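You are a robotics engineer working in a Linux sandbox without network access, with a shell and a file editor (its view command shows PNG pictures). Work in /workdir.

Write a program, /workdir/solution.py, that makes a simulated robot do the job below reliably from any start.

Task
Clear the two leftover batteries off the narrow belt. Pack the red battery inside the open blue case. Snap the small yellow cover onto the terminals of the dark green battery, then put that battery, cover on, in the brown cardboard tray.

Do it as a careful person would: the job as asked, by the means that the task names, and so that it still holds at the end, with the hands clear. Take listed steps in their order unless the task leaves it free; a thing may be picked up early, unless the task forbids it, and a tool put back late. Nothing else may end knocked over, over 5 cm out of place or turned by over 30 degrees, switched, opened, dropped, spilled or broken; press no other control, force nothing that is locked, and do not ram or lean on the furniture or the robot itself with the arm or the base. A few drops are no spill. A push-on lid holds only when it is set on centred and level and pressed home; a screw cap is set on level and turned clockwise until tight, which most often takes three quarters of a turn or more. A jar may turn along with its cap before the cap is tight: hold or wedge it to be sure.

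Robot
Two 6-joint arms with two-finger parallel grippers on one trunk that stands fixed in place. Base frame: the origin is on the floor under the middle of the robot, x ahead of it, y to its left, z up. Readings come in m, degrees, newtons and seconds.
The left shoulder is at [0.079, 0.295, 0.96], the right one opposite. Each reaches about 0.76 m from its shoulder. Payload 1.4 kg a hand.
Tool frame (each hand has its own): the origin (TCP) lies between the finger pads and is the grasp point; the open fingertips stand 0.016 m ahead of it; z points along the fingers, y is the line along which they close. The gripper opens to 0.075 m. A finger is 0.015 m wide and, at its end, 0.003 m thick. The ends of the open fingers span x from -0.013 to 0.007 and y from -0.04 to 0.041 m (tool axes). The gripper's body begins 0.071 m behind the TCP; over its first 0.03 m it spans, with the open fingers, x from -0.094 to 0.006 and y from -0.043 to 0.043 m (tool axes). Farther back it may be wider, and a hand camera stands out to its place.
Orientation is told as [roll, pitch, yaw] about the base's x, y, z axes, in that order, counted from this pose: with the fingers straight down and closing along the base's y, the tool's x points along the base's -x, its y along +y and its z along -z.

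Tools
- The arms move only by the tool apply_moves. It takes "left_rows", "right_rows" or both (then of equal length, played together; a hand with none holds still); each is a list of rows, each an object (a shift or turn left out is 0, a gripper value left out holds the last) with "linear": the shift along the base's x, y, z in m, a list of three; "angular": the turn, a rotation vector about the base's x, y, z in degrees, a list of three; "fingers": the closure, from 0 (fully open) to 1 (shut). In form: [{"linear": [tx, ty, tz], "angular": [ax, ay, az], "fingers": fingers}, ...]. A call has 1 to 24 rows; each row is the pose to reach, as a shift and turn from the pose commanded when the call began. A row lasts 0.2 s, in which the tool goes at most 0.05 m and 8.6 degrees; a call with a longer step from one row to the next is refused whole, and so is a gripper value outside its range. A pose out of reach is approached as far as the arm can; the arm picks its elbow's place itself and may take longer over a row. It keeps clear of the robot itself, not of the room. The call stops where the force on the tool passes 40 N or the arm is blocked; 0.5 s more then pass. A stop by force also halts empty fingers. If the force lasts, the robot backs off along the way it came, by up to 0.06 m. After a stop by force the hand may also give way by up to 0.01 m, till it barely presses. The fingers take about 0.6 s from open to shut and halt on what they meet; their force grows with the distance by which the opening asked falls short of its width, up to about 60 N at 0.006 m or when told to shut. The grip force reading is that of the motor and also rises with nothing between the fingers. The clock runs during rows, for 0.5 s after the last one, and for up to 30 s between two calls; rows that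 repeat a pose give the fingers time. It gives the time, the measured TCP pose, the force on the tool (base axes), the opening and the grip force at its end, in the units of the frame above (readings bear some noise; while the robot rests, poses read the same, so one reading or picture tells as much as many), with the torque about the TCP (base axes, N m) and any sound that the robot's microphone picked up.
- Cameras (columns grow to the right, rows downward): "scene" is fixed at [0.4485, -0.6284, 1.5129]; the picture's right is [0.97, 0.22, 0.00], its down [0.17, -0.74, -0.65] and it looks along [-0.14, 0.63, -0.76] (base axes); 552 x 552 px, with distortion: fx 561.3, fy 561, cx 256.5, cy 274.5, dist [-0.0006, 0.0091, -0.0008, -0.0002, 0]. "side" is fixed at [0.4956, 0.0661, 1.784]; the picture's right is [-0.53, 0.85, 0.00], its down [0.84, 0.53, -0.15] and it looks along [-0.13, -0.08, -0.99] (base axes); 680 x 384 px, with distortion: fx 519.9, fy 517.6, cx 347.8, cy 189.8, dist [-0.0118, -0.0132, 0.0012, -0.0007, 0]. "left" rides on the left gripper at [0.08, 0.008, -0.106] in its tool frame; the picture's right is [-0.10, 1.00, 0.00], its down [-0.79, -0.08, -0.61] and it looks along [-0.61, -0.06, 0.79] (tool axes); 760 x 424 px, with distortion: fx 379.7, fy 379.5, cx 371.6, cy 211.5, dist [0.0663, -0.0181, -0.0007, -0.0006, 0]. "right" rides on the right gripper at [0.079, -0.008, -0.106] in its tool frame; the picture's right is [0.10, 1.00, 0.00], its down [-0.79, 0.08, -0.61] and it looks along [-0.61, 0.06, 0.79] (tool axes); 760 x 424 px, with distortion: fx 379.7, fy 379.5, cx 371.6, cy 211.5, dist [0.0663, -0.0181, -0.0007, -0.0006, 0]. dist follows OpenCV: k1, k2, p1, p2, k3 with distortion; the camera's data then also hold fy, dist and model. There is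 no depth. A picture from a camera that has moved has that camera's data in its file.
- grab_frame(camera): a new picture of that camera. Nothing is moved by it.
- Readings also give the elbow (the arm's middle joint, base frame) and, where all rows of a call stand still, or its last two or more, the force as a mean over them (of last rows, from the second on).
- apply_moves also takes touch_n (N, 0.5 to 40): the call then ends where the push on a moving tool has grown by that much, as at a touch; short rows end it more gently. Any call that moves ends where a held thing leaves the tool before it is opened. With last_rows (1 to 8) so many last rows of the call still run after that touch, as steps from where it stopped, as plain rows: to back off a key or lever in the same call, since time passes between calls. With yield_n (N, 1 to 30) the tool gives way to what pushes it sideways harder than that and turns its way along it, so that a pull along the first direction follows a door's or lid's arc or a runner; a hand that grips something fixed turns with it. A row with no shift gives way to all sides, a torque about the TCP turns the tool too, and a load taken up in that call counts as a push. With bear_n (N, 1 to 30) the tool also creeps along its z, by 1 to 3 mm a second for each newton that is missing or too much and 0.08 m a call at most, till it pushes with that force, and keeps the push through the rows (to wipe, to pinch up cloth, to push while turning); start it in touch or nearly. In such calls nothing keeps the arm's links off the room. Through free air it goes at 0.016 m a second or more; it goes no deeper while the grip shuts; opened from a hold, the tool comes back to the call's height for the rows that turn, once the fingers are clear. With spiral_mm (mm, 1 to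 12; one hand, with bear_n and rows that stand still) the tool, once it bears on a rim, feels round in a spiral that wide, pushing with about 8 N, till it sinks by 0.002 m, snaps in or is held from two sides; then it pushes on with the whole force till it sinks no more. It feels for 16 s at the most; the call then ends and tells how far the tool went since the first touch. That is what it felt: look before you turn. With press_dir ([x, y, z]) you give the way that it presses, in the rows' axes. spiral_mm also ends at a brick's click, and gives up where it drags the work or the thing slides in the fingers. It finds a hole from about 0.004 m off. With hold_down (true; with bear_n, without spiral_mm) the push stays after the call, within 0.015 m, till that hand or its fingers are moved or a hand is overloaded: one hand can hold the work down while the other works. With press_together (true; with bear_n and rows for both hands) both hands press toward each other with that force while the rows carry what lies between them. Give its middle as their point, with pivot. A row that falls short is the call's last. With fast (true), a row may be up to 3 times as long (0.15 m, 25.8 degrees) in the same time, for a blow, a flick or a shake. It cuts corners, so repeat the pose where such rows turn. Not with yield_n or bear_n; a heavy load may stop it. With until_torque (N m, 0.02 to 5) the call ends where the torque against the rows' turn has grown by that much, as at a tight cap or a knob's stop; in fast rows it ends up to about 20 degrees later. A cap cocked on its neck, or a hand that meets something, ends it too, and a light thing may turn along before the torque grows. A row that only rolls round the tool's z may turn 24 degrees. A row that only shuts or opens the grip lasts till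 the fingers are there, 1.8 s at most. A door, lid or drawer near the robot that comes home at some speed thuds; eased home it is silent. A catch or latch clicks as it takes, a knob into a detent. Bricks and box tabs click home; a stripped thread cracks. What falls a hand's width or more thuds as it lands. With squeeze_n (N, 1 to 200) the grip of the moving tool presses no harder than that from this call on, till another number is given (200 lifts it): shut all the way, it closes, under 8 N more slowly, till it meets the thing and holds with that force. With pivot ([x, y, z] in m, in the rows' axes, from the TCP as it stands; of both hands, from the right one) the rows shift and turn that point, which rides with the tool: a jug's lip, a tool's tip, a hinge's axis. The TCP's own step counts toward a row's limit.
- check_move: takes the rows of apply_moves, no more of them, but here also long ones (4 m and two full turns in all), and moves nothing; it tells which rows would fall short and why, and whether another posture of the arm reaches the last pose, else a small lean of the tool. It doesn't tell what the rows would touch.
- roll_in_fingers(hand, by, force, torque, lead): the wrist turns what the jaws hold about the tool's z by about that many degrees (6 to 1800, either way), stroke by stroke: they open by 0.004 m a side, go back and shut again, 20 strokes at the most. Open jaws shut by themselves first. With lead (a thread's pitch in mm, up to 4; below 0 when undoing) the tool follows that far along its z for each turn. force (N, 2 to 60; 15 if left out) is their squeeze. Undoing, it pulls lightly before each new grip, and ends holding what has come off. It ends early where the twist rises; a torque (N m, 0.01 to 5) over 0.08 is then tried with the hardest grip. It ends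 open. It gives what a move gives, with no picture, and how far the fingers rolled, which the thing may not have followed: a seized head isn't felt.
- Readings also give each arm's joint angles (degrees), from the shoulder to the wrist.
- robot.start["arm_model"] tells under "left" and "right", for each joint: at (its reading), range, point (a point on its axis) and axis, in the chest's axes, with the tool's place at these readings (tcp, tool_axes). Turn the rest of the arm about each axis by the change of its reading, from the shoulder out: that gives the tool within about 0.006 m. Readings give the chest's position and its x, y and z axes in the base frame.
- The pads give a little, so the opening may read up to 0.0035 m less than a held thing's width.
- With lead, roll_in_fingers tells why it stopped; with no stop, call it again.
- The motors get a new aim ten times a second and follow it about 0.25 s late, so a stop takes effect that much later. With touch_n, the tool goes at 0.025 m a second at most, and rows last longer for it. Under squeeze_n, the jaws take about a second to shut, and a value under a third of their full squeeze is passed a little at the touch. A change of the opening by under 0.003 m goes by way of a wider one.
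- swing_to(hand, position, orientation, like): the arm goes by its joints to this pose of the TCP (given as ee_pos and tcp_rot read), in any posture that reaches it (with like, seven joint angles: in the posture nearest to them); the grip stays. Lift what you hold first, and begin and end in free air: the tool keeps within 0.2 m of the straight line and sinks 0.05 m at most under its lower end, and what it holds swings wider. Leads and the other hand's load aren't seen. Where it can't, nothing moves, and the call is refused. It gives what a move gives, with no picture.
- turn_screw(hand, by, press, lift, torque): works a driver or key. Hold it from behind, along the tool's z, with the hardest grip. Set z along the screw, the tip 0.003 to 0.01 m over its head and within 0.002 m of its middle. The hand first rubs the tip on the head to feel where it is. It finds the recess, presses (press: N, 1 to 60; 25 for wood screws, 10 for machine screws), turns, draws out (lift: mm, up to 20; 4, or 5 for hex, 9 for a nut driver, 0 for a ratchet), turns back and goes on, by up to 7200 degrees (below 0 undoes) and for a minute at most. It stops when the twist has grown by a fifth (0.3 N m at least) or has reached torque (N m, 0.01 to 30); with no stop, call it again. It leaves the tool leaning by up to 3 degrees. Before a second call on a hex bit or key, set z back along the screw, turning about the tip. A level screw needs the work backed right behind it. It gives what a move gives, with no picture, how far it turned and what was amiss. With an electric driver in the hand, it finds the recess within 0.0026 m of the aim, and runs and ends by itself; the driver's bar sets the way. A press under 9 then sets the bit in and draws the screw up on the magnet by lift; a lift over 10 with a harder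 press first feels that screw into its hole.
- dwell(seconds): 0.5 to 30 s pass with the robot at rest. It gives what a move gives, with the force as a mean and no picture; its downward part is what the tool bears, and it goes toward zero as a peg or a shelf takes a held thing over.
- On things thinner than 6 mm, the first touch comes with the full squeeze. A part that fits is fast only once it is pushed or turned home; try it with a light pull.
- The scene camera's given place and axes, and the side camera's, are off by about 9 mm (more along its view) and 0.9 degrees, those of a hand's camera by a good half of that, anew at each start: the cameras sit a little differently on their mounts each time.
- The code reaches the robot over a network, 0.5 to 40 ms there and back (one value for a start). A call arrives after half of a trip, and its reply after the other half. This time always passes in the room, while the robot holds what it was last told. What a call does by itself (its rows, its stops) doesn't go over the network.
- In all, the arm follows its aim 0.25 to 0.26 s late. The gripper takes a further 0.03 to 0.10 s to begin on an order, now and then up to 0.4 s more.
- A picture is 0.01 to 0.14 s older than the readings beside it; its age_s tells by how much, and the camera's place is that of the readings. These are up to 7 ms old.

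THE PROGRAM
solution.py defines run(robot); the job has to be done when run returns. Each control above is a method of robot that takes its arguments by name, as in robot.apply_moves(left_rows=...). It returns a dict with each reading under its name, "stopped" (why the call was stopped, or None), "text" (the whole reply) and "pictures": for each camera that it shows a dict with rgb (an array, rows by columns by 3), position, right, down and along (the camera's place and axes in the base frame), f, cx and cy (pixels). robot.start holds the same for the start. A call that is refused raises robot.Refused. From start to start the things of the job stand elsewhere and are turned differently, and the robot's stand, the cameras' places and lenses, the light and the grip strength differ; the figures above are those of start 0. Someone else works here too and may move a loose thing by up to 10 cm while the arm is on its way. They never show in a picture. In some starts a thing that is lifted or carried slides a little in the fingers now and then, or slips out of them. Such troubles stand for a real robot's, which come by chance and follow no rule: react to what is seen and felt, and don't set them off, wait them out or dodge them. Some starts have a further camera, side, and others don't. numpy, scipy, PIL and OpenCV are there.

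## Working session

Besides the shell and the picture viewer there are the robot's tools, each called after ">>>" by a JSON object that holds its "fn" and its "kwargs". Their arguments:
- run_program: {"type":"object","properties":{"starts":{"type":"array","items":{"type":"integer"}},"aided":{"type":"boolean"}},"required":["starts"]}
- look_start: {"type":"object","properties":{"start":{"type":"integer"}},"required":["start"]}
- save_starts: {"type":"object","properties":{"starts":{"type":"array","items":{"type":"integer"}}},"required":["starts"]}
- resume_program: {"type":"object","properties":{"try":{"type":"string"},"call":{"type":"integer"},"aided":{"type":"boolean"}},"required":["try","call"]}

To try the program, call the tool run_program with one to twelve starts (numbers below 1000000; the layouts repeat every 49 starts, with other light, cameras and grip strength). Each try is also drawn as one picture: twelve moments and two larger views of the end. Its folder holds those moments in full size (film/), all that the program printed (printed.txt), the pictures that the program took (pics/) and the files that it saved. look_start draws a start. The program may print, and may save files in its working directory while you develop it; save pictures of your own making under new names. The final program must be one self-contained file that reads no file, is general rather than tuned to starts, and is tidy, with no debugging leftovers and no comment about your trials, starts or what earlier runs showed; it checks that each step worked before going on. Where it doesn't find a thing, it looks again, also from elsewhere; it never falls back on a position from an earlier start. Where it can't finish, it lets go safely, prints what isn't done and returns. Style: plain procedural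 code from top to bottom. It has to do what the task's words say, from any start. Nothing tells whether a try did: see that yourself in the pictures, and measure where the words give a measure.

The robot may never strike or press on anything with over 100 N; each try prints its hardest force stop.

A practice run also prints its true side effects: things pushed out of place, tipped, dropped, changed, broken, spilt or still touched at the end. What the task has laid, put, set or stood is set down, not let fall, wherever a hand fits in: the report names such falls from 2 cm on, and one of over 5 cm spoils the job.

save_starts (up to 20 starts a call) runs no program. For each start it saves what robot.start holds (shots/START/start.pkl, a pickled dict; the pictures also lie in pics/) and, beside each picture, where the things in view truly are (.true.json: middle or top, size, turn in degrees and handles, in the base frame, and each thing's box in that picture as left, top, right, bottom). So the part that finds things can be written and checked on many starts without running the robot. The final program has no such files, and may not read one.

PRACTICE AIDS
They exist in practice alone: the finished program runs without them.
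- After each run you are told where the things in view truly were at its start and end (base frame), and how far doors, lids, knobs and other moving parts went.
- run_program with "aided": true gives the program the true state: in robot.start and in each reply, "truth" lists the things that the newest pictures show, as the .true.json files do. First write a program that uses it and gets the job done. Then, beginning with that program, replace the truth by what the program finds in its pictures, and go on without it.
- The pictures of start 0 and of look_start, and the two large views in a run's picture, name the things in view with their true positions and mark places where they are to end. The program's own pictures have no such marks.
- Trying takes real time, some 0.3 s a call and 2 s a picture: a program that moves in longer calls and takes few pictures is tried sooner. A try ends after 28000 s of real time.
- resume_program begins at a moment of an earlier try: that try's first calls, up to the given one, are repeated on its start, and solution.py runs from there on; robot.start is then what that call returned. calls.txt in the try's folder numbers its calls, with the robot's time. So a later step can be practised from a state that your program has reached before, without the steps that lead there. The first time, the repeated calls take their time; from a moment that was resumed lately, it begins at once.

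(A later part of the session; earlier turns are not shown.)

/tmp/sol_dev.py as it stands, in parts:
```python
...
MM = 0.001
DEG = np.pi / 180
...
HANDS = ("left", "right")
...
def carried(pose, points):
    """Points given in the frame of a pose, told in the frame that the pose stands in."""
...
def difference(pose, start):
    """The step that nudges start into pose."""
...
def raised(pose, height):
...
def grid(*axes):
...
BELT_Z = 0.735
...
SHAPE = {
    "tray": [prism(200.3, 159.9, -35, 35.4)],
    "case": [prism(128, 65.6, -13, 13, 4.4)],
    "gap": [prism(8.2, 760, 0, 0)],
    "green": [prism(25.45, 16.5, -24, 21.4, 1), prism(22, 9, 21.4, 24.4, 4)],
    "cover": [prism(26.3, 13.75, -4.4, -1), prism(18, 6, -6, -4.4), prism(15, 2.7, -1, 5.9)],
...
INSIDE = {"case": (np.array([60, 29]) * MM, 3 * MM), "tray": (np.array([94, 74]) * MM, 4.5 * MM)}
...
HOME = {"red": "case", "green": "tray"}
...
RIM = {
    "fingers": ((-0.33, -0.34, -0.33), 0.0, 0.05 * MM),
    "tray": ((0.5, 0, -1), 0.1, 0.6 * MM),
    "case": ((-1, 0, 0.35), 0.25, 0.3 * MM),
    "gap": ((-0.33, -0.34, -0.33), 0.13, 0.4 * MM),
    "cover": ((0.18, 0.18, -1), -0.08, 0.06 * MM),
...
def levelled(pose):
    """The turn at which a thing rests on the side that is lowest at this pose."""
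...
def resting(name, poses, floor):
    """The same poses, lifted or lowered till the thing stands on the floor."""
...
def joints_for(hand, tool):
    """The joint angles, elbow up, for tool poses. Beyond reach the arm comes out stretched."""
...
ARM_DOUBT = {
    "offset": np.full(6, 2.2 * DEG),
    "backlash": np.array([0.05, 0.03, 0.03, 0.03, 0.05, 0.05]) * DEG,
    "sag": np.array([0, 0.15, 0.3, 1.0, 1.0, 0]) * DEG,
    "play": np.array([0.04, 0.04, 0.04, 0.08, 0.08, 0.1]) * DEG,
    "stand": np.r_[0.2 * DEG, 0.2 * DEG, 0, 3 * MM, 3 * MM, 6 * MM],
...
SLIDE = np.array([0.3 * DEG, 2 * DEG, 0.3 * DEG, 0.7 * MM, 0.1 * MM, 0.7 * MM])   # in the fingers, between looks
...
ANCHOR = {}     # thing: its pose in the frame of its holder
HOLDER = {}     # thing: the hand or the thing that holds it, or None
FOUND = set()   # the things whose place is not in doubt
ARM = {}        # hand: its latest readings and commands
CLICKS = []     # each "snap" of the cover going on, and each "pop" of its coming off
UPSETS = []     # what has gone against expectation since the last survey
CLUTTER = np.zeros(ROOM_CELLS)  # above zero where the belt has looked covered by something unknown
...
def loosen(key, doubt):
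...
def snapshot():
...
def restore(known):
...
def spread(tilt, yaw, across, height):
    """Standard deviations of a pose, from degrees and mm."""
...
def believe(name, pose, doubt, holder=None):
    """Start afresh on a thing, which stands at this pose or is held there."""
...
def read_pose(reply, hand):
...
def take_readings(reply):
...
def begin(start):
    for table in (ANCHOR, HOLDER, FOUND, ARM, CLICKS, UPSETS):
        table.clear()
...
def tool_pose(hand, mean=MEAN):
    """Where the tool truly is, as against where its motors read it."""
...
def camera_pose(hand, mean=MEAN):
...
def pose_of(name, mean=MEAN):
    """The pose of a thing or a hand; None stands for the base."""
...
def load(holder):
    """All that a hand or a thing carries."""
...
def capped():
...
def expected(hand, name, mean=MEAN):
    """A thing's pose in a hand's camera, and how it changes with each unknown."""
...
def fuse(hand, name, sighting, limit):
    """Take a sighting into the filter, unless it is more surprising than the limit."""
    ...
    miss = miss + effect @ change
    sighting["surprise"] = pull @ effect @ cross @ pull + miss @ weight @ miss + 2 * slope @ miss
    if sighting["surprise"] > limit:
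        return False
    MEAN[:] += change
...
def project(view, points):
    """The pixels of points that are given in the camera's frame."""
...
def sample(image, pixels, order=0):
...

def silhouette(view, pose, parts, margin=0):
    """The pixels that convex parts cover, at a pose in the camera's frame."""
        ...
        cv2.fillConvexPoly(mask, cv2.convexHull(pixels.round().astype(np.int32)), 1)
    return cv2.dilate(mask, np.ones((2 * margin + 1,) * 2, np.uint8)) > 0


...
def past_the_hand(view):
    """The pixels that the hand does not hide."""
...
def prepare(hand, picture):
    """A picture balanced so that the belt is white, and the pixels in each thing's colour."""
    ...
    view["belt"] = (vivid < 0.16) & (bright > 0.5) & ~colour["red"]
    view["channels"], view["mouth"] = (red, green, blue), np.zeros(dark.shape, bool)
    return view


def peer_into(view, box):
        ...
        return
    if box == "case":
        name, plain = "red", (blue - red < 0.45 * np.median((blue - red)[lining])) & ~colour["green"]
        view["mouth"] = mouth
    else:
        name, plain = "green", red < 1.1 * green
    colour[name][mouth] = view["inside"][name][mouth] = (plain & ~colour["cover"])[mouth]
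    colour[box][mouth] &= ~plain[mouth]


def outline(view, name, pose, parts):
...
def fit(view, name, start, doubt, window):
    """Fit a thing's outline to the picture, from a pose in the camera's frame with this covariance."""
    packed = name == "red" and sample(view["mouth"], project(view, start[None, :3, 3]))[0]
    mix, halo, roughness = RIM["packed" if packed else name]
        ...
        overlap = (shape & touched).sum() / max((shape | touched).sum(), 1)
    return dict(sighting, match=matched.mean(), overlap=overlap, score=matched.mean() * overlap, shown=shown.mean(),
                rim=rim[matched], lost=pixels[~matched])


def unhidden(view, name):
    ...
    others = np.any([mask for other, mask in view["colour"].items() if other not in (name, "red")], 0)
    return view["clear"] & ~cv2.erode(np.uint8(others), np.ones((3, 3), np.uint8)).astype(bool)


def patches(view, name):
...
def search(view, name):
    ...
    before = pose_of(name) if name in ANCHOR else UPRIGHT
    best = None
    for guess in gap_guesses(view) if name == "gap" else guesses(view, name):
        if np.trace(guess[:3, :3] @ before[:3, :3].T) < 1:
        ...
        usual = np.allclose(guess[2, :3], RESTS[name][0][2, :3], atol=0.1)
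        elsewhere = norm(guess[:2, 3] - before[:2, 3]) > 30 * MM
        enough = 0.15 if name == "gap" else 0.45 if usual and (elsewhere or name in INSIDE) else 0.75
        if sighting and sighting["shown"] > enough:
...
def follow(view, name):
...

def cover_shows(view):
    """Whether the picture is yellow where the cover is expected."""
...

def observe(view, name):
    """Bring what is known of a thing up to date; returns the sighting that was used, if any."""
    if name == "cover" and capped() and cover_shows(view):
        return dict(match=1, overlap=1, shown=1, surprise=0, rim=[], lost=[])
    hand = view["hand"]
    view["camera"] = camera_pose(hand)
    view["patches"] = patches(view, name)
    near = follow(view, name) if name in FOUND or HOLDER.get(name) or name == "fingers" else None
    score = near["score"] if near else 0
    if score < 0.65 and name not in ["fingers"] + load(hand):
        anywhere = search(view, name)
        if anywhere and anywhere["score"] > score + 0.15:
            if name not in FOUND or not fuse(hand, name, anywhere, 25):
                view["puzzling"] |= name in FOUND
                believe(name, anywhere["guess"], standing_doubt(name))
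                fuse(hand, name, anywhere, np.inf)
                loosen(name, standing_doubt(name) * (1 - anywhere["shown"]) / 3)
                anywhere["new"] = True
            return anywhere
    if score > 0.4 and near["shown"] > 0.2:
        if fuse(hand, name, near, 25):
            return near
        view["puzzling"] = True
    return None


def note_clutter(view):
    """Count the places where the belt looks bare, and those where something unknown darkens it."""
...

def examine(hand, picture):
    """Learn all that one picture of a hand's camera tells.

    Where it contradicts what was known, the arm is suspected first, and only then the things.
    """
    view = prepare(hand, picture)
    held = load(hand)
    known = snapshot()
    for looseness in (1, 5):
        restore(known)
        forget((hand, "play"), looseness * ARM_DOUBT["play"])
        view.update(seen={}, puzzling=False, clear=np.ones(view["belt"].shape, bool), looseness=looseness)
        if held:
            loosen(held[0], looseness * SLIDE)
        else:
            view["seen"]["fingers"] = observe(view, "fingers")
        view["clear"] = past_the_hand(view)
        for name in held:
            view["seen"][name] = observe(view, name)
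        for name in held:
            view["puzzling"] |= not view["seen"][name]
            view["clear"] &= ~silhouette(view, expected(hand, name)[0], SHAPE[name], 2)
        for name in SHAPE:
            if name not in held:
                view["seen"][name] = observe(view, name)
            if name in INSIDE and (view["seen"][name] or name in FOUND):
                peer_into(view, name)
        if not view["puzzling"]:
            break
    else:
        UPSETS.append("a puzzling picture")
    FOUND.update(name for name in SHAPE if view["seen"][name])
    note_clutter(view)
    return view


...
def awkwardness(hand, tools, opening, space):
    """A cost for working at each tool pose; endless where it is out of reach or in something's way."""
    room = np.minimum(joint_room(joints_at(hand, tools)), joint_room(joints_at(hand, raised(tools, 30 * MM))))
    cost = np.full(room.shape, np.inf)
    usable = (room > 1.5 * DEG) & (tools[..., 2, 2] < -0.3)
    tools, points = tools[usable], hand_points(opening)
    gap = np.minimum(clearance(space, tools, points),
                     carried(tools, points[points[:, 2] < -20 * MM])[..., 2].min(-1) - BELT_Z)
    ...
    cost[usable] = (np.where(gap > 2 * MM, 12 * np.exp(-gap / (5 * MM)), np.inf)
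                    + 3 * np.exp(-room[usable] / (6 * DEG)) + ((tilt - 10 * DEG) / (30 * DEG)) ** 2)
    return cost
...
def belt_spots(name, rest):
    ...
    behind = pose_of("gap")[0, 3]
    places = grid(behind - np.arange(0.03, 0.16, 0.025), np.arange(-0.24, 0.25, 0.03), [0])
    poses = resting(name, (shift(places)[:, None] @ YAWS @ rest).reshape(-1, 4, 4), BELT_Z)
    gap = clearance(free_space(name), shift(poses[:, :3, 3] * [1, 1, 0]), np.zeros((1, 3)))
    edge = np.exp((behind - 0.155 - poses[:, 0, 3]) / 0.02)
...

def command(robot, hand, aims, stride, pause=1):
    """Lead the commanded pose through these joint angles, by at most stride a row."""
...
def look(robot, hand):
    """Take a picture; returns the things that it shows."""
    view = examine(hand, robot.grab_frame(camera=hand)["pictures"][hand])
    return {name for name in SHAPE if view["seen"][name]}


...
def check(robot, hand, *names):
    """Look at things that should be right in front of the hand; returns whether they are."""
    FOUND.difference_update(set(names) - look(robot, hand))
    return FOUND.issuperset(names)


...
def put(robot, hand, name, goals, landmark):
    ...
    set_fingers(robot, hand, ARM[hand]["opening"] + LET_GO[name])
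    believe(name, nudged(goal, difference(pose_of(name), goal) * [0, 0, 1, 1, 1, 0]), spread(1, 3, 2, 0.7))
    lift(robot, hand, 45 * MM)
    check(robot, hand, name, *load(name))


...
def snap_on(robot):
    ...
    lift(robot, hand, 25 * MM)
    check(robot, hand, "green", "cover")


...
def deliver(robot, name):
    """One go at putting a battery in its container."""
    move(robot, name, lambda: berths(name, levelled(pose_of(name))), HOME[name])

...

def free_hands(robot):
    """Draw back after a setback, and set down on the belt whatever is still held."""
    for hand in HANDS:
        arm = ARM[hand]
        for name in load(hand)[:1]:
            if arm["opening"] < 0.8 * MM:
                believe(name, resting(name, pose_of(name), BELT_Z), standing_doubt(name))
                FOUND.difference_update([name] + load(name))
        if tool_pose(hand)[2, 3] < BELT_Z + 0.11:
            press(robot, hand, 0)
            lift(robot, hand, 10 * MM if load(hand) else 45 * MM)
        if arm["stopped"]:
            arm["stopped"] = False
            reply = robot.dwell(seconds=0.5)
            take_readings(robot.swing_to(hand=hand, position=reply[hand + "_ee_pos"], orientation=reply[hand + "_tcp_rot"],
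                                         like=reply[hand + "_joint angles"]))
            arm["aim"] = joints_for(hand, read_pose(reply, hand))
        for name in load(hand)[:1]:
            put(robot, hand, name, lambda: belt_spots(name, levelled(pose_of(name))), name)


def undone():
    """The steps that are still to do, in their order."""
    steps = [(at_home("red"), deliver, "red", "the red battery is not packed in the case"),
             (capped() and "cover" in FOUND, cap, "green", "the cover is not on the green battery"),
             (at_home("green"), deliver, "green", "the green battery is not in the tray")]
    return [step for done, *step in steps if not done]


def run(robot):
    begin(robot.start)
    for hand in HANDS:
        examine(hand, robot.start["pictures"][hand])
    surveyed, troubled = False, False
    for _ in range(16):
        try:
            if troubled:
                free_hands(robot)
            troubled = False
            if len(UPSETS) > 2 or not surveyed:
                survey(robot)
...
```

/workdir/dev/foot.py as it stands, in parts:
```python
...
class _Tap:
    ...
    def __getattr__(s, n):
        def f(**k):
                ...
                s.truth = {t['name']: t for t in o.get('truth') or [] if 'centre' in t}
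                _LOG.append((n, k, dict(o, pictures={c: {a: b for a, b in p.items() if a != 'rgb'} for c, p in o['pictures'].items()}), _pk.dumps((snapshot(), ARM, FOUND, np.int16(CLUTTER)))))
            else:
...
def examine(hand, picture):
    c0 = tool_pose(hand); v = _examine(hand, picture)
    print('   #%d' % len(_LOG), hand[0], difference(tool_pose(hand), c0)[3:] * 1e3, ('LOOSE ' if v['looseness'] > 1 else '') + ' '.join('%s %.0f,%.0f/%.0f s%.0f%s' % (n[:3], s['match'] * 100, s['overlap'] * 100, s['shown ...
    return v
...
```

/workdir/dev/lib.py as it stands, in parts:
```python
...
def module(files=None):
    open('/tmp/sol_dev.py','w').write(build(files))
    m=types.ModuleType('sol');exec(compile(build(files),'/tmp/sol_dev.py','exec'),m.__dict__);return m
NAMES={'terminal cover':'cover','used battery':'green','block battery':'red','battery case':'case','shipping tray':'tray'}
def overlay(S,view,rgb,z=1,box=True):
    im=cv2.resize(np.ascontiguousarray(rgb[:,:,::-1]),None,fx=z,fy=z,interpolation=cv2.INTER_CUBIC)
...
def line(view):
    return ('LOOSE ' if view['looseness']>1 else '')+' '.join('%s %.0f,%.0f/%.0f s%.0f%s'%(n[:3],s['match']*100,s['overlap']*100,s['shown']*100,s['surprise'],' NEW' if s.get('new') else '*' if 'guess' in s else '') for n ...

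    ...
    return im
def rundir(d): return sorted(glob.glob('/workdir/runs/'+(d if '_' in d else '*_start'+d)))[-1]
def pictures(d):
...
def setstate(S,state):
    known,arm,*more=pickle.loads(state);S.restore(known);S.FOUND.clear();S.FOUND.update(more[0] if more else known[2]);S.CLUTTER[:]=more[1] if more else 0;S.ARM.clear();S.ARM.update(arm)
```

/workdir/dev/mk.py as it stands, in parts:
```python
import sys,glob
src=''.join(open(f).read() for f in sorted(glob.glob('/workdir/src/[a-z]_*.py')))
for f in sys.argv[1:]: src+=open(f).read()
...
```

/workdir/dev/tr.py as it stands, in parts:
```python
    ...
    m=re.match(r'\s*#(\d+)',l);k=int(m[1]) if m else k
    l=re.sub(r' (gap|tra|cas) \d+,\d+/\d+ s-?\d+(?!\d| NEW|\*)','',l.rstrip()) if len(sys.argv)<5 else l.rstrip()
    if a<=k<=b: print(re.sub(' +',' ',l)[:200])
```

View /workdir/dev/m.png

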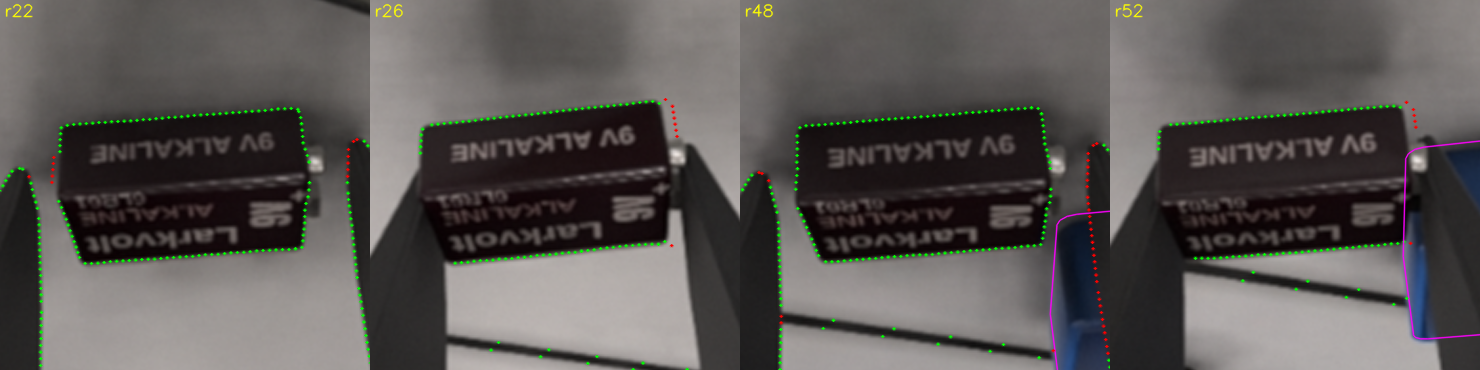

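```bash
cd /workdir/dev; cat > t2.py <<'E'
from lib import *
S=module();ims=[];lab=[]
for run,ks,n in (('016_start17',(139,144,169),'green'),('016_start10',(46,),'red'),('016_start12',(48,),'red'),('016_start15',(63,),'red')):
  for k,c,p,rep,state in pictures(run):
    if k in ks:
        setstate(S,state);p=p();v=S.examine(c,p);r,g,b=v['channels']
        T=S.expected(c,n)[0];u=S.project(v,T[:3,3]);z=250/2/(.05*380/T[2,3]);A=np.array([[z,0,125-z*u[0]],[0,z,125-z*u[1]]])
        W=lambda im:cv2.warpAffine(im,A,(250,250),flags=cv2.INTER_NEAREST)
        q=(r-g)/(r+g+1e-3) if n=='green' else (b-r)
        med=np.median(q[v['colour'][S.HOME[n]]]);print(run,k,med,line(v))
        ims.append(np.vstack([zoom(S,v,p['rgb'],n,.05*380/T[2,3],250),W(cv2.applyColorMap(np.uint8(np.clip(q/med*170,0,255)),cv2.COLORMAP_JET)),W(np.dstack([np.uint8(v['colour'][n])*255]*3))]));lab.append(str(k))
cv2.imwrite('m.png',np.hstack(ims))
E
OMP_NUM_THREADS=1 python3 t2.py
```

```text
016_start17 139 0.14534694 fin 44,100/75 s0 tra 72,100/38 s0 cas 71,82/52 s5 gap 97,100/36 s2 gre 100,93/74 s1 cov 88,91/100 s21
016_start17 144 0.13811529 fin 94,100/100 s1 tra 99,98/88 s1 NEW gap 100,100/25 s0 cov 68,86/100 s13
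016_start17 169 0.13901582 fin 90,100/100 s0 tra 71,93/73 s1 cas 81,87/61 s1 gap 100,100/32 s0 gre 67,88/90 s0 NEW cov 88,77/74 s2
016_start10 46 0.2632933 fin 82,100/99 s0 cas 93,99/68 s1 gap 100,100/42 s0
016_start12 48 0.35121548 LOOSE fin 61,100/100 s0 cas 51,92/100 s7 gap 90,100/25 s5 gre 100,94/100 s7 cov 100,91/100 s5 red 80,70/67 s-0 NEW
016_start15 63 0.35485062 fin 96,100/100 s0 cas 55,93/59 s-0 NEW gap 100,100/34 s-0 NEW gre 100,87/100 s2 NEW cov 100,86/100 s1 NEW red 92,86/60 s0 NEW
```

View /workdir/dev/m.png

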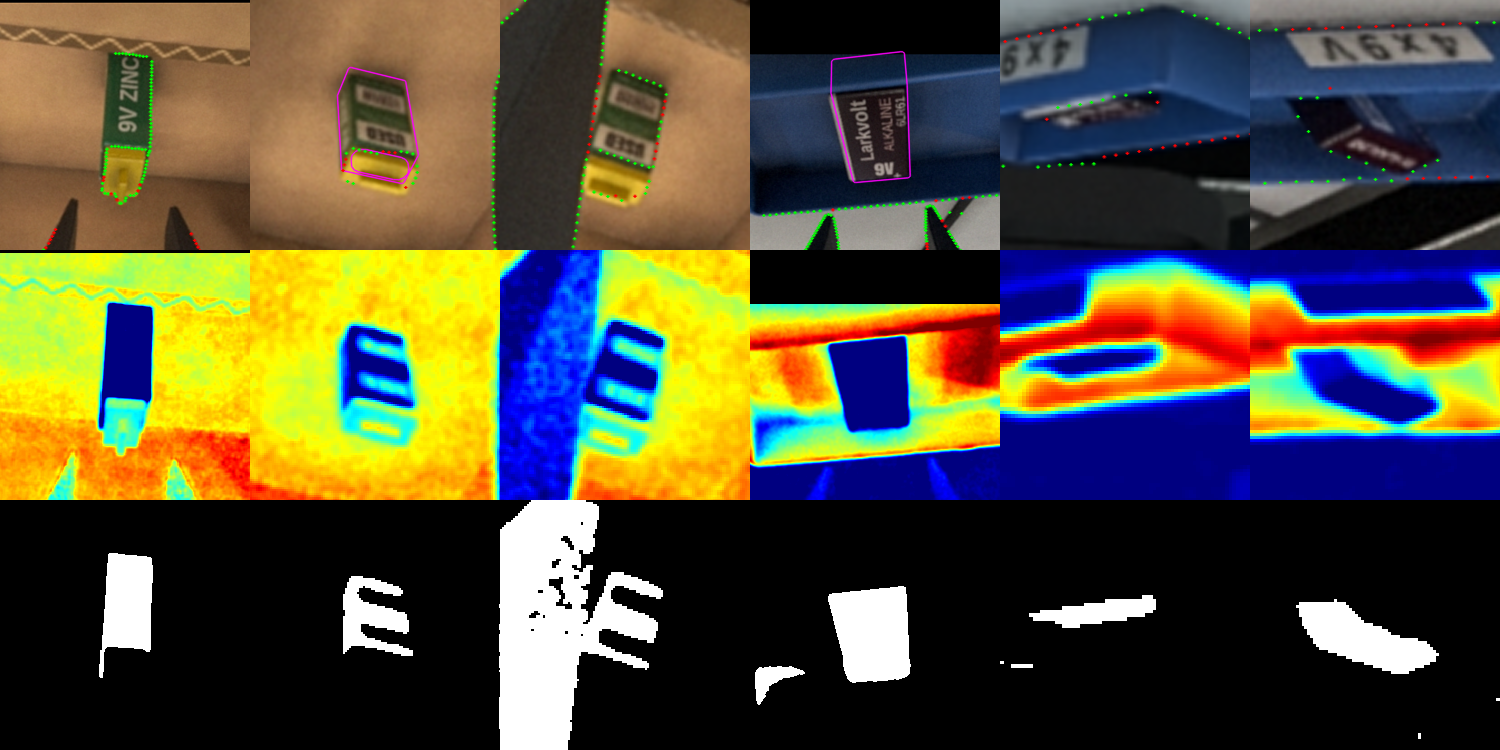

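```bash
cd /workdir/dev; cat > t3.py <<'E'
from lib import *
S=module()
for run,ks,n in (('016_start10',(46,),'red'),('016_start17',(144,153),'green')):
  for k,c,p,rep,state in pictures(run):
    if k in ks:
        setstate(S,state);S.CLICKS[:]=['snap']*(n=='green');p=p();v=S.examine(c,p);v['patches']=S.patches(v,n)
        s=S.follow(v,n);print(run,k,n in S.FOUND,s and {a:s[a] for a in('match','overlap','shown')},s and S.difference(s['pose'],S.expected(c,n)[0])*1e3,[x.sum() for x in v['patches']])
        if s: print(S.fuse(c,n,s,25),s['surprise'])
E
OMP_NUM_THREADS=1 python3 t3.py; python3 tr.py 016_start10 36 56
```

```text
016_start10 46 True {'match': np.float64(0.4117647058823529), 'overlap': np.float64(0.9215744303048239), 'shown': np.float64(0.6732673267326733)} [ 0.0995 -2.1782  0.8774 -0.3123 -0.1091 -0.2163] [np.int64(6691), np.int64(960)]
True 0.014712959695701548
016_start17 144 False {'match': np.float64(0.6764705882352942), 'overlap': np.float64(0.8208955223880597), 'shown': np.float64(0.85)} [-1.9834  4.3717 -3.4288 -3.4606  2.0849  1.769 ] [np.int64(1155), np.int64(212)]
True 0.4230084122048528
016_start17 153 False {'match': np.float64(0.7368421052631579), 'overlap': np.float64(0.8159824046920822), 'shown': np.float64(0.8636363636363636)} [-3.0238 -1.5635  0.8942 -4.4257  1.5169  0.7864] [np.int64(1113), np.int64(181)]
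True 2.9474112930035936
== 016_start10
#37 lower_to -> [0.7 0.3 1.6] tilt 0.4 lag 0.6 Fz 0.6
#42 touch_down -> [-1.7 0.1 0.7] tilt 0.3 lag 1.5 Fz 2.7
 #46 l [-1. -0.6 -0.1]
#46 deliver -> red left 3
 #49 l [-2.5 -0.2 -0.2] red 91,93/96 s0 NEW
#49 best_grip -> cover 1.7 right w3 (0.517 -0.150 0.757 h90 t24)
 #52 r [-0.4 -0. 1.4] LOOSE gre 88,96/100 s1 NEW cov 93,92/100 s2
#52 best_grip -> cover inf left w3 (0.516 -0.151 0.756 h-90 t-29)
Setback: no hand gets at the cover
 #56 r [ 3.8 6.1 -4.7] gap 100,100/48 s-0 NEW cov 100,83/100 s1 NEW red 83,64/48 s0 NEW
```

```bash
cd /workdir; rm -rf src_backup3; cp -r src src_backup3; cd dev; cat > e1.py <<'E'
from ed import sub
V='c_vision.py'
sub(V,'''    view["channels"], view["mouth"] = (red, green, blue), np.zeros(dark.shape, bool)
''','''    view["channels"], view["mouth"] = (red, green, blue), {name: np.zeros(dark.shape, bool) for name in RIM}
''')
sub(V,'''    if box == "case":
        name, plain = "red", (blue - red < 0.45 * np.median((blue - red)[lining])) & ~colour["green"]
        view["mouth"] = mouth
    else:
        name, plain = "green", red < 1.1 * green
    colour[name][mouth] = view["inside"][name][mouth] = (plain & ~colour["cover"])[mouth]
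    colour[box][mouth] &= ~plain[mouth]
''','''    if box == "case":
        name, plain = "red", (blue - red < 0.45 * np.median((blue - red)[lining])) & ~colour["green"]
    else:
        warmth = (red - green) / (red + green + 0.01)
        name, plain = "green", warmth < 0.65 * np.median(warmth[lining])
    colour[name][mouth] = view["inside"][name][mouth] = (plain & ~colour["cover"])[mouth]
    colour[box][mouth] &= ~plain[mouth]
    view["mouth"][name] = mouth
''')
sub(V,'sample(view["mouth"], project','sample(view["mouth"][name], project')
sub(V,'''    return dict(sighting, match=matched.mean(), overlap=overlap, score=matched.mean() * overlap, shown=shown.mean(),
                rim=rim[matched], lost=pixels[~matched])
''','''    return dict(sighting, score=matched.mean() * overlap, shown=shown.mean())
''')
sub(V,'''    return view["clear"] & ~cv2.erode(np.uint8(others), np.ones((3, 3), np.uint8)).astype(bool)
''','''    return view["clear"] & (~shrunk(others, 1) | shrunk(view["mouth"][name] & ~view["colour"]["cover"], 2))


def hidden(view, name):
    """Whether something stands in front of nearly all of the place where a thing is expected."""
    shape = silhouette(view, expected(view["hand"], name)[0], SHAPE[name])
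    return (shape & unhidden(view, name)).sum() < 0.3 * shape.sum()


def colour_shows(view, name):
    """Whether the picture has a small thing's colour where that is expected."""
    if name not in ANCHOR or name not in ("red", "green", "cover"):
        return False
    pose = expected(view["hand"], name)[0]
    shape = silhouette(view, pose, SHAPE[name]) & unhidden(view, name)
    about = silhouette(view, pose, SHAPE[name], int(2 * MM * view["f"] / norm(pose[:3, 3]))) & view["clear"]
    return view["inside"][name][about].sum() > 0.5 * shape.sum() + 30
''')
sub(V,'''def silhouette(view''','''def shrunk(mask, margin):
    return cv2.erode(np.uint8(mask), np.ones((2 * margin + 1,) * 2, np.uint8)) > 0


def silhouette(view''')
sub(V,'''    return cv2.dilate(mask, np.ones((2 * margin + 1,) * 2, np.uint8)) > 0
''','''    return ~shrunk(mask == 0, margin)
''')
sub(V,'''    best = None
    for guess in gap''','''    best, in_place = None, name in FOUND and colour_shows(view, name)
    for guess in gap''')
sub(V,'''        elsewhere = norm(guess[:2, 3] - before[:2, 3]) > 30 * MM
''','''        elsewhere = norm(guess[:2, 3] - before[:2, 3]) > 30 * MM and not in_place
''')
s=open('/workdir/src/'+V).read()
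a=s.index('def cover_shows');b=s.index('def note_clutter')
s=s[:a]+'''def observe(view, name):
    """Bring what is known of a thing up to date; returns whether the picture shows it."""
    if name == "cover" and capped() and colour_shows(view, name):
        return True
    hand = view["hand"]
    view["camera"] = camera_pose(hand)
    view["patches"] = patches(view, name)
    tracked = name in FOUND or HOLDER.get(name) or name == "fingers"
    near = follow(view, name) if tracked else None
    score = near["score"] if near else 0
    if score < 0.65 and name not in ["fingers"] + load(hand):
        anywhere = search(view, name)
        if anywhere and anywhere["score"] > score + 0.15:
            if name not in FOUND or not fuse(hand, name, anywhere, 25):
                view["puzzling"] |= name in FOUND
                believe(name, anywhere["guess"], standing_doubt(name))
                fuse(hand, name, anywhere, np.inf)
                loosen(name, standing_doubt(name) * (1 - anywhere["shown"]) / 3)
            return True
    fitted = score > 0.4 and near["shown"] > 0.2
    if fitted and fuse(hand, name, near, 25):
        return True
    view["puzzling"] |= fitted or name in load(hand)
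    return tracked and not fitted and colour_shows(view, name)


'''+s[b:]
a=s.index('def examine')
s=s[:a]+'''def examine(hand, picture):
    """Learn all that one picture of a hand's camera tells.

    Where it contradicts what was known, the arm is suspected first, and only then the things.
    """
    view = prepare(hand, picture)
    held = load(hand)
    known = snapshot()
    for looseness in (1, 5):
        restore(known)
        forget((hand, "play"), looseness * ARM_DOUBT["play"])
        view.update(puzzling=False, clear=np.ones(view["belt"].shape, bool))
        if held:
            loosen(held[0], looseness * SLIDE)
        else:
            observe(view, "fingers")
        view["clear"] = past_the_hand(view)
        view["seen"] = {name for name in held if observe(view, name)}
        for name in held:
            view["clear"] &= ~silhouette(view, expected(hand, name)[0], SHAPE[name], 2)
        for name in SHAPE:
            if name not in held and observe(view, name):
                view["seen"].add(name)
            if name in INSIDE and name in view["seen"] | FOUND:
                peer_into(view, name)
        if not view["puzzling"]:
            break
    else:
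        UPSETS.append("a puzzling picture")
    FOUND.update(view["seen"])
    note_clutter(view)
    return view


'''
open('/workdir/src/'+V,'w').write(s)

P='d_plan.py'
sub(P,'''    room = np.minimum(joint_room(joints_at(hand, tools)), joint_room(joints_at(hand, raised(tools, 30 * MM))))
    cost = np.full(room.shape, np.inf)
    usable = (room > 1.5 * DEG) & (tools[..., 2, 2] < -0.3)
    tools, points = tools[usable], hand_points(opening)
''','''    room = joint_room(joints_at(hand, tools))
    cost = np.full(room.shape, np.inf)
    usable = (room > 1.5 * DEG) & (tools[..., 2, 2] < -0.3)
    tools, points = tools[usable], hand_points(opening)
    room = np.minimum(room[usable], joint_room(joints_at(hand, raised(tools, 30 * MM))))
''')
sub(P,'np.exp(-room[usable] / (6 * DEG))','np.exp(-room / (6 * DEG))')
sub(P,'''    places = grid(behind - np.arange(0.03, 0.16, 0.025), np.arange(-0.24, 0.25, 0.03), [0])
''','''    places = grid(behind - np.arange(0.03, 0.16, 0.025), np.arange(-0.24, 0.25, 0.03), [0])
    places = [place for place in places if floor_under(name, place) == BELT_Z]
''')
J='f_job.py'
sub(J,'''    """Take a picture; returns the things that it shows."""
    view = examine(hand, robot.grab_frame(camera=hand)["pictures"][hand])
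    return {name for name in SHAPE if view["seen"][name]}
''','''    return examine(hand, robot.grab_frame(camera=hand)["pictures"][hand])
''')
sub(J,'''    """Look at things that should be right in front of the hand; returns whether they are."""
    FOUND.difference_update(set(names) - look(robot, hand))
    return FOUND.issuperset(names)
''','''    """Look at things that should be right in front of the hand; returns whether none of them is gone."""
    view = look(robot, hand)
    FOUND.difference_update(name for name in set(names) - view["seen"] if not hidden(view, name))
    return FOUND.issuperset(names)


def confirm(robot, hand, name):
    """Look at a thing that the hand has just left. Unless it shows there, it has to be found again."""
    FOUND.difference_update({name, *load(name)} - look(robot, hand)["seen"])
''')
sub(J,'''    check(robot, hand, name, *load(name))
''','''    confirm(robot, hand, name)
''')
sub(J,'''    check(robot, hand, "green", "cover")
''','''    confirm(robot, hand, "green")
''')
sub(J,'''spread(1, 3, 2, 0.7))
''','''spread(1, 3, 2, 0.7))
    FALLEN.discard(name)
''')
sub(J,'''    """One go at putting a battery in its container."""
''','''    """One go at putting a battery in its container. One that has fallen in is laid down afresh, if it can be."""
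    if at_home(name):
        FALLEN.discard(name)
''')
s=open('/workdir/src/'+J).read()
a=s.index('def free_hands')
s=s[:a]+'''def free_hands(robot):
    """Draw back after a setback, and set down on the belt whatever is still held."""
    take_readings(robot.dwell(seconds=0.5))
    for hand in HANDS:
        for name in load(hand)[:1]:
            if ARM[hand]["opening"] < 0.8 * MM:
                believe(name, resting(name, pose_of(name), BELT_Z), standing_doubt(name))
                FOUND.difference_update([name] + load(name))
                FALLEN.add(name)
        if tool_pose(hand)[2, 3] < BELT_Z + 0.11:
            press(robot, hand, 0)
            lift(robot, hand, 10 * MM if load(hand) else 45 * MM)
        if ARM[hand]["stopped"]:
            renew_aim(robot, hand)
        for name in load(hand)[:1]:
            put(robot, hand, name, lambda: belt_spots(name, levelled(pose_of(name))), name)


def undone():
    """The steps that are still to do, in their order."""
    steps = [(at_home("red") and "red" not in FALLEN, deliver, "red", "the red battery is not packed in the case"),
             (capped() and "cover" in FOUND, cap, "green", "the cover is not on the green battery"),
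             (at_home("green") and "green" not in FALLEN, deliver, "green", "the green battery is not in the tray")]
    return [step for done, *step in steps if not done]


def run(robot):
    begin(robot.start)
    for hand in HANDS:
        examine(hand, robot.start["pictures"][hand])
    surveyed, troubled = False, False
    for _ in range(20):
        try:
            if troubled:
                free_hands(robot)
            troubled = False
            if len(UPSETS) > 2 or not surveyed:
                survey(robot)
                surveyed = True
            find(robot, *SHAPE)
            if not undone():
                break
            step, name, _ = undone()[0]
            step(robot, name)
            UPSETS.clear()
        except (Setback, robot.Refused) as setback:
            print("Setback:", setback)
            UPSETS.append(setback)
            troubled = True
    for _ in range(3):
        try:
            if troubled:
                free_hands(robot)
            for hand in HANDS:
                park(robot, hand)
            break
        except (Setback, robot.Refused) as setback:
            print("Setback:", setback)
            troubled = True
    for _, _, words in undone():
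        print("Not done:", words)
'''
open('/workdir/src/'+J,'w').write(s)
sub('e_move.py','''def command(robot''','''def renew_aim(robot, hand):
    """After a stop, command the arm to the pose it stands at, so that its commanded pose is known again."""
    reply = robot.dwell(seconds=0.5)
    ARM[hand]["stopped"] = False
    take_readings(robot.swing_to(hand=hand, position=reply[hand + "_ee_pos"], orientation=reply[hand + "_tcp_rot"],
                                 like=reply[hand + "_joint angles"]))
    ARM[hand]["aim"] = joints_for(hand, read_pose(reply, hand))


def command(robot''')
B='b_belief.py'
sub(B,'''ARM = {}  ''','''FALLEN = set()  # the things that have slipped out and have not been set down since
ARM = {}  ''')
sub(B,'(ANCHOR, HOLDER, FOUND, ARM, CLICKS, UPSETS)','(ANCHOR, HOLDER, FOUND, FALLEN, ARM, CLICKS, UPSETS)')
sub(B,'''    sighting["surprise"] = pull @ effect @ cross @ pull + miss @ weight @ miss + 2 * slope @ miss
    if sighting["surprise"] > limit:
''','''    surprise = pull @ effect @ cross @ pull + miss @ weight @ miss + 2 * slope @ miss
    if surprise > limit:
''')
E
python3 e1.py
cat > hook.py <<'E'


# ==== development hooks ====
_NOTE = {}
class _Lim(float):
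    __array_ufunc__ = None
    def __lt__(s, o): _NOTE['s'] = float(o); return float(s) < float(o)
_fuse = fuse
def fuse(hand, name, sighting, limit):
    ok = _fuse(hand, name, sighting, _Lim(limit))
    _NOTE[name] = '%.0f/%.0f s%.0f%s' % (sighting['score'] * 100, sighting['shown'] * 100, _NOTE.get('s', -9), ' NEW' if limit > 1e9 else ' REFUSED' if not ok else '*' if 'guess' in sighting else '')
    return ok
_forget = forget
def forget(key, doubt):
    if key[1:] == ('play',): _NOTE.clear(); _NOTE['loose'] = doubt[0] > 0.05 * DEG
    _forget(key, doubt)
def _line(v):
    return ('LOOSE ' if _NOTE['loose'] else '') + ' '.join('%s %s' % (n[:3], _NOTE.get(n, 'colour')) for n in SHAPE if n in _NOTE or n in v['seen'])
E
python3 - <<'E'
from ed import sub
F='/workdir/dev/foot.py'
s=open(F).read();a=s.index("('LOOSE ' if v['looseness']");b=s.index("\n    return v")
s=s[:a]+'_line(v))'+s[b:]
s=s.replace("np.int16(CLUTTER))","np.int16(CLUTTER), CLICKS)")
open(F,'w').write(s)
L='/workdir/dev/lib.py'
s=open(L).read()
s=s.replace("    open('/tmp/sol_dev.py','w').write(build(files))\n    m=types.ModuleType('sol');exec(compile(build(files),","    src=build(files)+open('/workdir/dev/hook.py').read();open('/tmp/sol_dev.py','w').write(src)\n    global _S\n    m=_S=types.ModuleType('sol');exec(compile(src,")
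a=s.index('def overlay');b=s.index('def rundir')
s=s[:a]+'''def draw(S,view,im,P):
    for n in S.ANCHOR:
        T=S.expected(view['hand'],n)[0]
        if n!='gap' and T[2,3]>.03:
            for part in S.SHAPE[n]:
                h=cv2.convexHull(S.project(view,S.carried(T,part)).astype(np.float32))[:,0]
                cv2.polylines(im,[np.array([P(a) for a in h],np.int32)],True,(0,255,0) if n in view['seen'] else (255,0,255),1,cv2.LINE_AA,4)
    return im
def overlay(S,view,rgb,z=1,box=True):
    im=cv2.resize(np.ascontiguousarray(rgb[:,:,::-1]),None,fx=z,fy=z,interpolation=cv2.INTER_CUBIC)
    return draw(S,view,im,lambda a:tuple(int(x) for x in np.clip(((a+.5)*z-.5)*16,-1e6,1e6)))
def line(view): return _S._line(view)
def zoom(S,view,rgb,n,r=None,out=300):
    if n not in S.ANCHOR: return None
    T=S.expected(view['hand'],n)[0];u=S.project(view,T[:3,3])
    if not(0<u[0]<760 and 0<u[1]<424) or T[2,3]<.04: return None
    r=r or (.02 if n=='cover' else .036)*380/T[2,3];z=out/2/r
    A=np.array([[z,0,out/2-z*u[0]],[0,z,out/2-z*u[1]]]);im=cv2.warpAffine(np.ascontiguousarray(rgb[:,:,::-1]),A,(out,out),flags=cv2.INTER_CUBIC)
    return draw(S,view,im,lambda a:tuple(int(x) for x in np.clip((A@np.r_[a,1])*16,-1e6,1e6)))
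'''+s[b:]
s=s.replace("S.ARM.clear();S.ARM.update(arm)","S.ARM.clear();S.ARM.update(arm);S.CLICKS[:]=more[2] if len(more)>2 else ['snap']*(S.HOLDER.get('cover')=='green')")
open(L,'w').write(s)
s=open('tr.py').read().replace(r"\d+,\d+/\d+ s-?\d+(?!\d| NEW|\*)",r"\d+/\d+ s-?\d+(?!\d| NEW| REF|\*)");open('tr.py','w').write(s)
E
python3 mk.py hook.py foot.py; export OMP_NUM_THREADS=1; python3 v.py 016_start17 127 139 144 153;  python3 v.py 016_start10 46; python3 v.py 016_start12 48; python3 v.py 016_start15 63; python3 v.py 016_start7 93 108
```

```text
1430 lines
unused ['_N']
127 right LOOSE tra 66/31 s0 gre colour cov colour
139 right tra 72/38 s0 cas 58/52 s5 gap 97/36 s2 gre 88/74 s1 cov colour
144 right tra 97/88 s1 NEW gap 100/25 s0 gre 91/85 s0 NEW cov colour
153 right tra 95/72 s0 gap 95/28 s0 gre 93/86 s0 NEW cov colour
46 left cas 92/68 s1 gap 100/42 s0 red colour
48 right cas 49/100 s9 gap 90/25 s5 gre 94/100 s6 cov 91/100 s4
63 right cas 51/59 s-0 NEW gap 100/34 s-0 NEW gre 87/100 s2 NEW cov 86/100 s1 NEW red 65/80 s-0 NEW
93 right gap 100/33 s0
108 right gap 100/24 s0 cov colour
```

```bash
cd /workdir/dev; cat > t1.py <<'E'
from lib import *
S=module()
for k,c,p,rep,state in pictures('016_start17'):
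    if k in (47,52,106,122,139):
        setstate(S,state);v=S.examine(c,p())
        print(k,line(v),S.at_home('red'),S.at_home('green'),S.pose_of('case')[:3,3],S.pose_of('red')[:3,3],abs(S.carried(S.inv(S.pose_of('case'))@S.pose_of('red'),S.SHAPE['red'][0])).max(0), S.FOUND)
E
OMP_NUM_THREADS=1 python3 t1.py
```

```text
47 cas 94/74 s1 gap 88/29 s4 red 59/85 s12* True False [0.5563 0.2906 0.7477] [0.5562 0.2909 0.7465] [0.0152 0.0242 0.01  ] {'cover', 'red', 'gap', 'case', 'green', 'tray'}
106 cas 78/100 s1 gap 98/50 s1 gre 86/83 s1 cov colour red colour True False [0.5567 0.2904 0.7477] [0.5548 0.2907 0.7474] [0.0156 0.0256 0.0092] {'cover', 'red', 'gap', 'case', 'green', 'tray'}
122 cas 50/88 s2 gap 90/24 s0 gre 92/50 s2 cov colour red colour False False [0.5573 0.2904 0.7478] [0.6062 0.3789 0.7437] [0.0803 0.0965 0.0126] {'cover', 'red', 'gap', 'case', 'green', 'tray'}
139 tra 72/38 s0 cas 58/52 s5 gap 97/36 s2 gre 88/74 s1 cov colour False True [0.5571 0.2899 0.748 ] [0.6064 0.379  0.7437] [0.0806 0.097  0.0128] {'cover', 'red', 'gap', 'case', 'green', 'tray'}
```

```bash
cd /workdir/dev; python3 tr.py 016_start17 107 121 all | grep NEW; cat > scan.py <<'E'
# scan.py RUNGLOB : re-examine logged pictures, list NEW / LOOSE / REFUSED after the survey
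from lib import *
import os
S=module()
for d in sorted(glob.glob('/workdir/runs/'+sys.argv[1])):
    d=os.path.basename(d)
    for k,c,p,rep,state in pictures(d):
        if k<=10: continue
        setstate(S,state);F=set(S.FOUND);b={n:S.pose_of(n) for n in S.ANCHOR};v=S.examine(c,p())
        o=['%s %s %.0fmm'%(n,S._NOTE[n],S.norm(S.pose_of(n)[:3,3]-b[n][:3,3])*1e3) for n in F if n in S._NOTE and ('NEW' in S._NOTE[n] or 'REF' in S._NOTE[n])]
        if o: print(d,k,c[0],*o)
E
export OMP_NUM_THREADS=1; (python3 scan.py '016_start1[0-3]' > /tmp/a.txt & python3 scan.py '016_start[13][5-7]' > /tmp/b.txt; wait); cat /tmp/a.txt /tmp/b.txt
```

```text
 #118 r [-0.6 -0.3 -0. ] LOOSE gap 85,100/24 s0 gre 98,94/89 s3 cov 100,100/100 s0 red 90,73/53 s-0 NEW
016_start10 52 r green 85/100 s1 NEW 2mm
016_start11 16 l green 55/100 s-0 NEW 18mm
```

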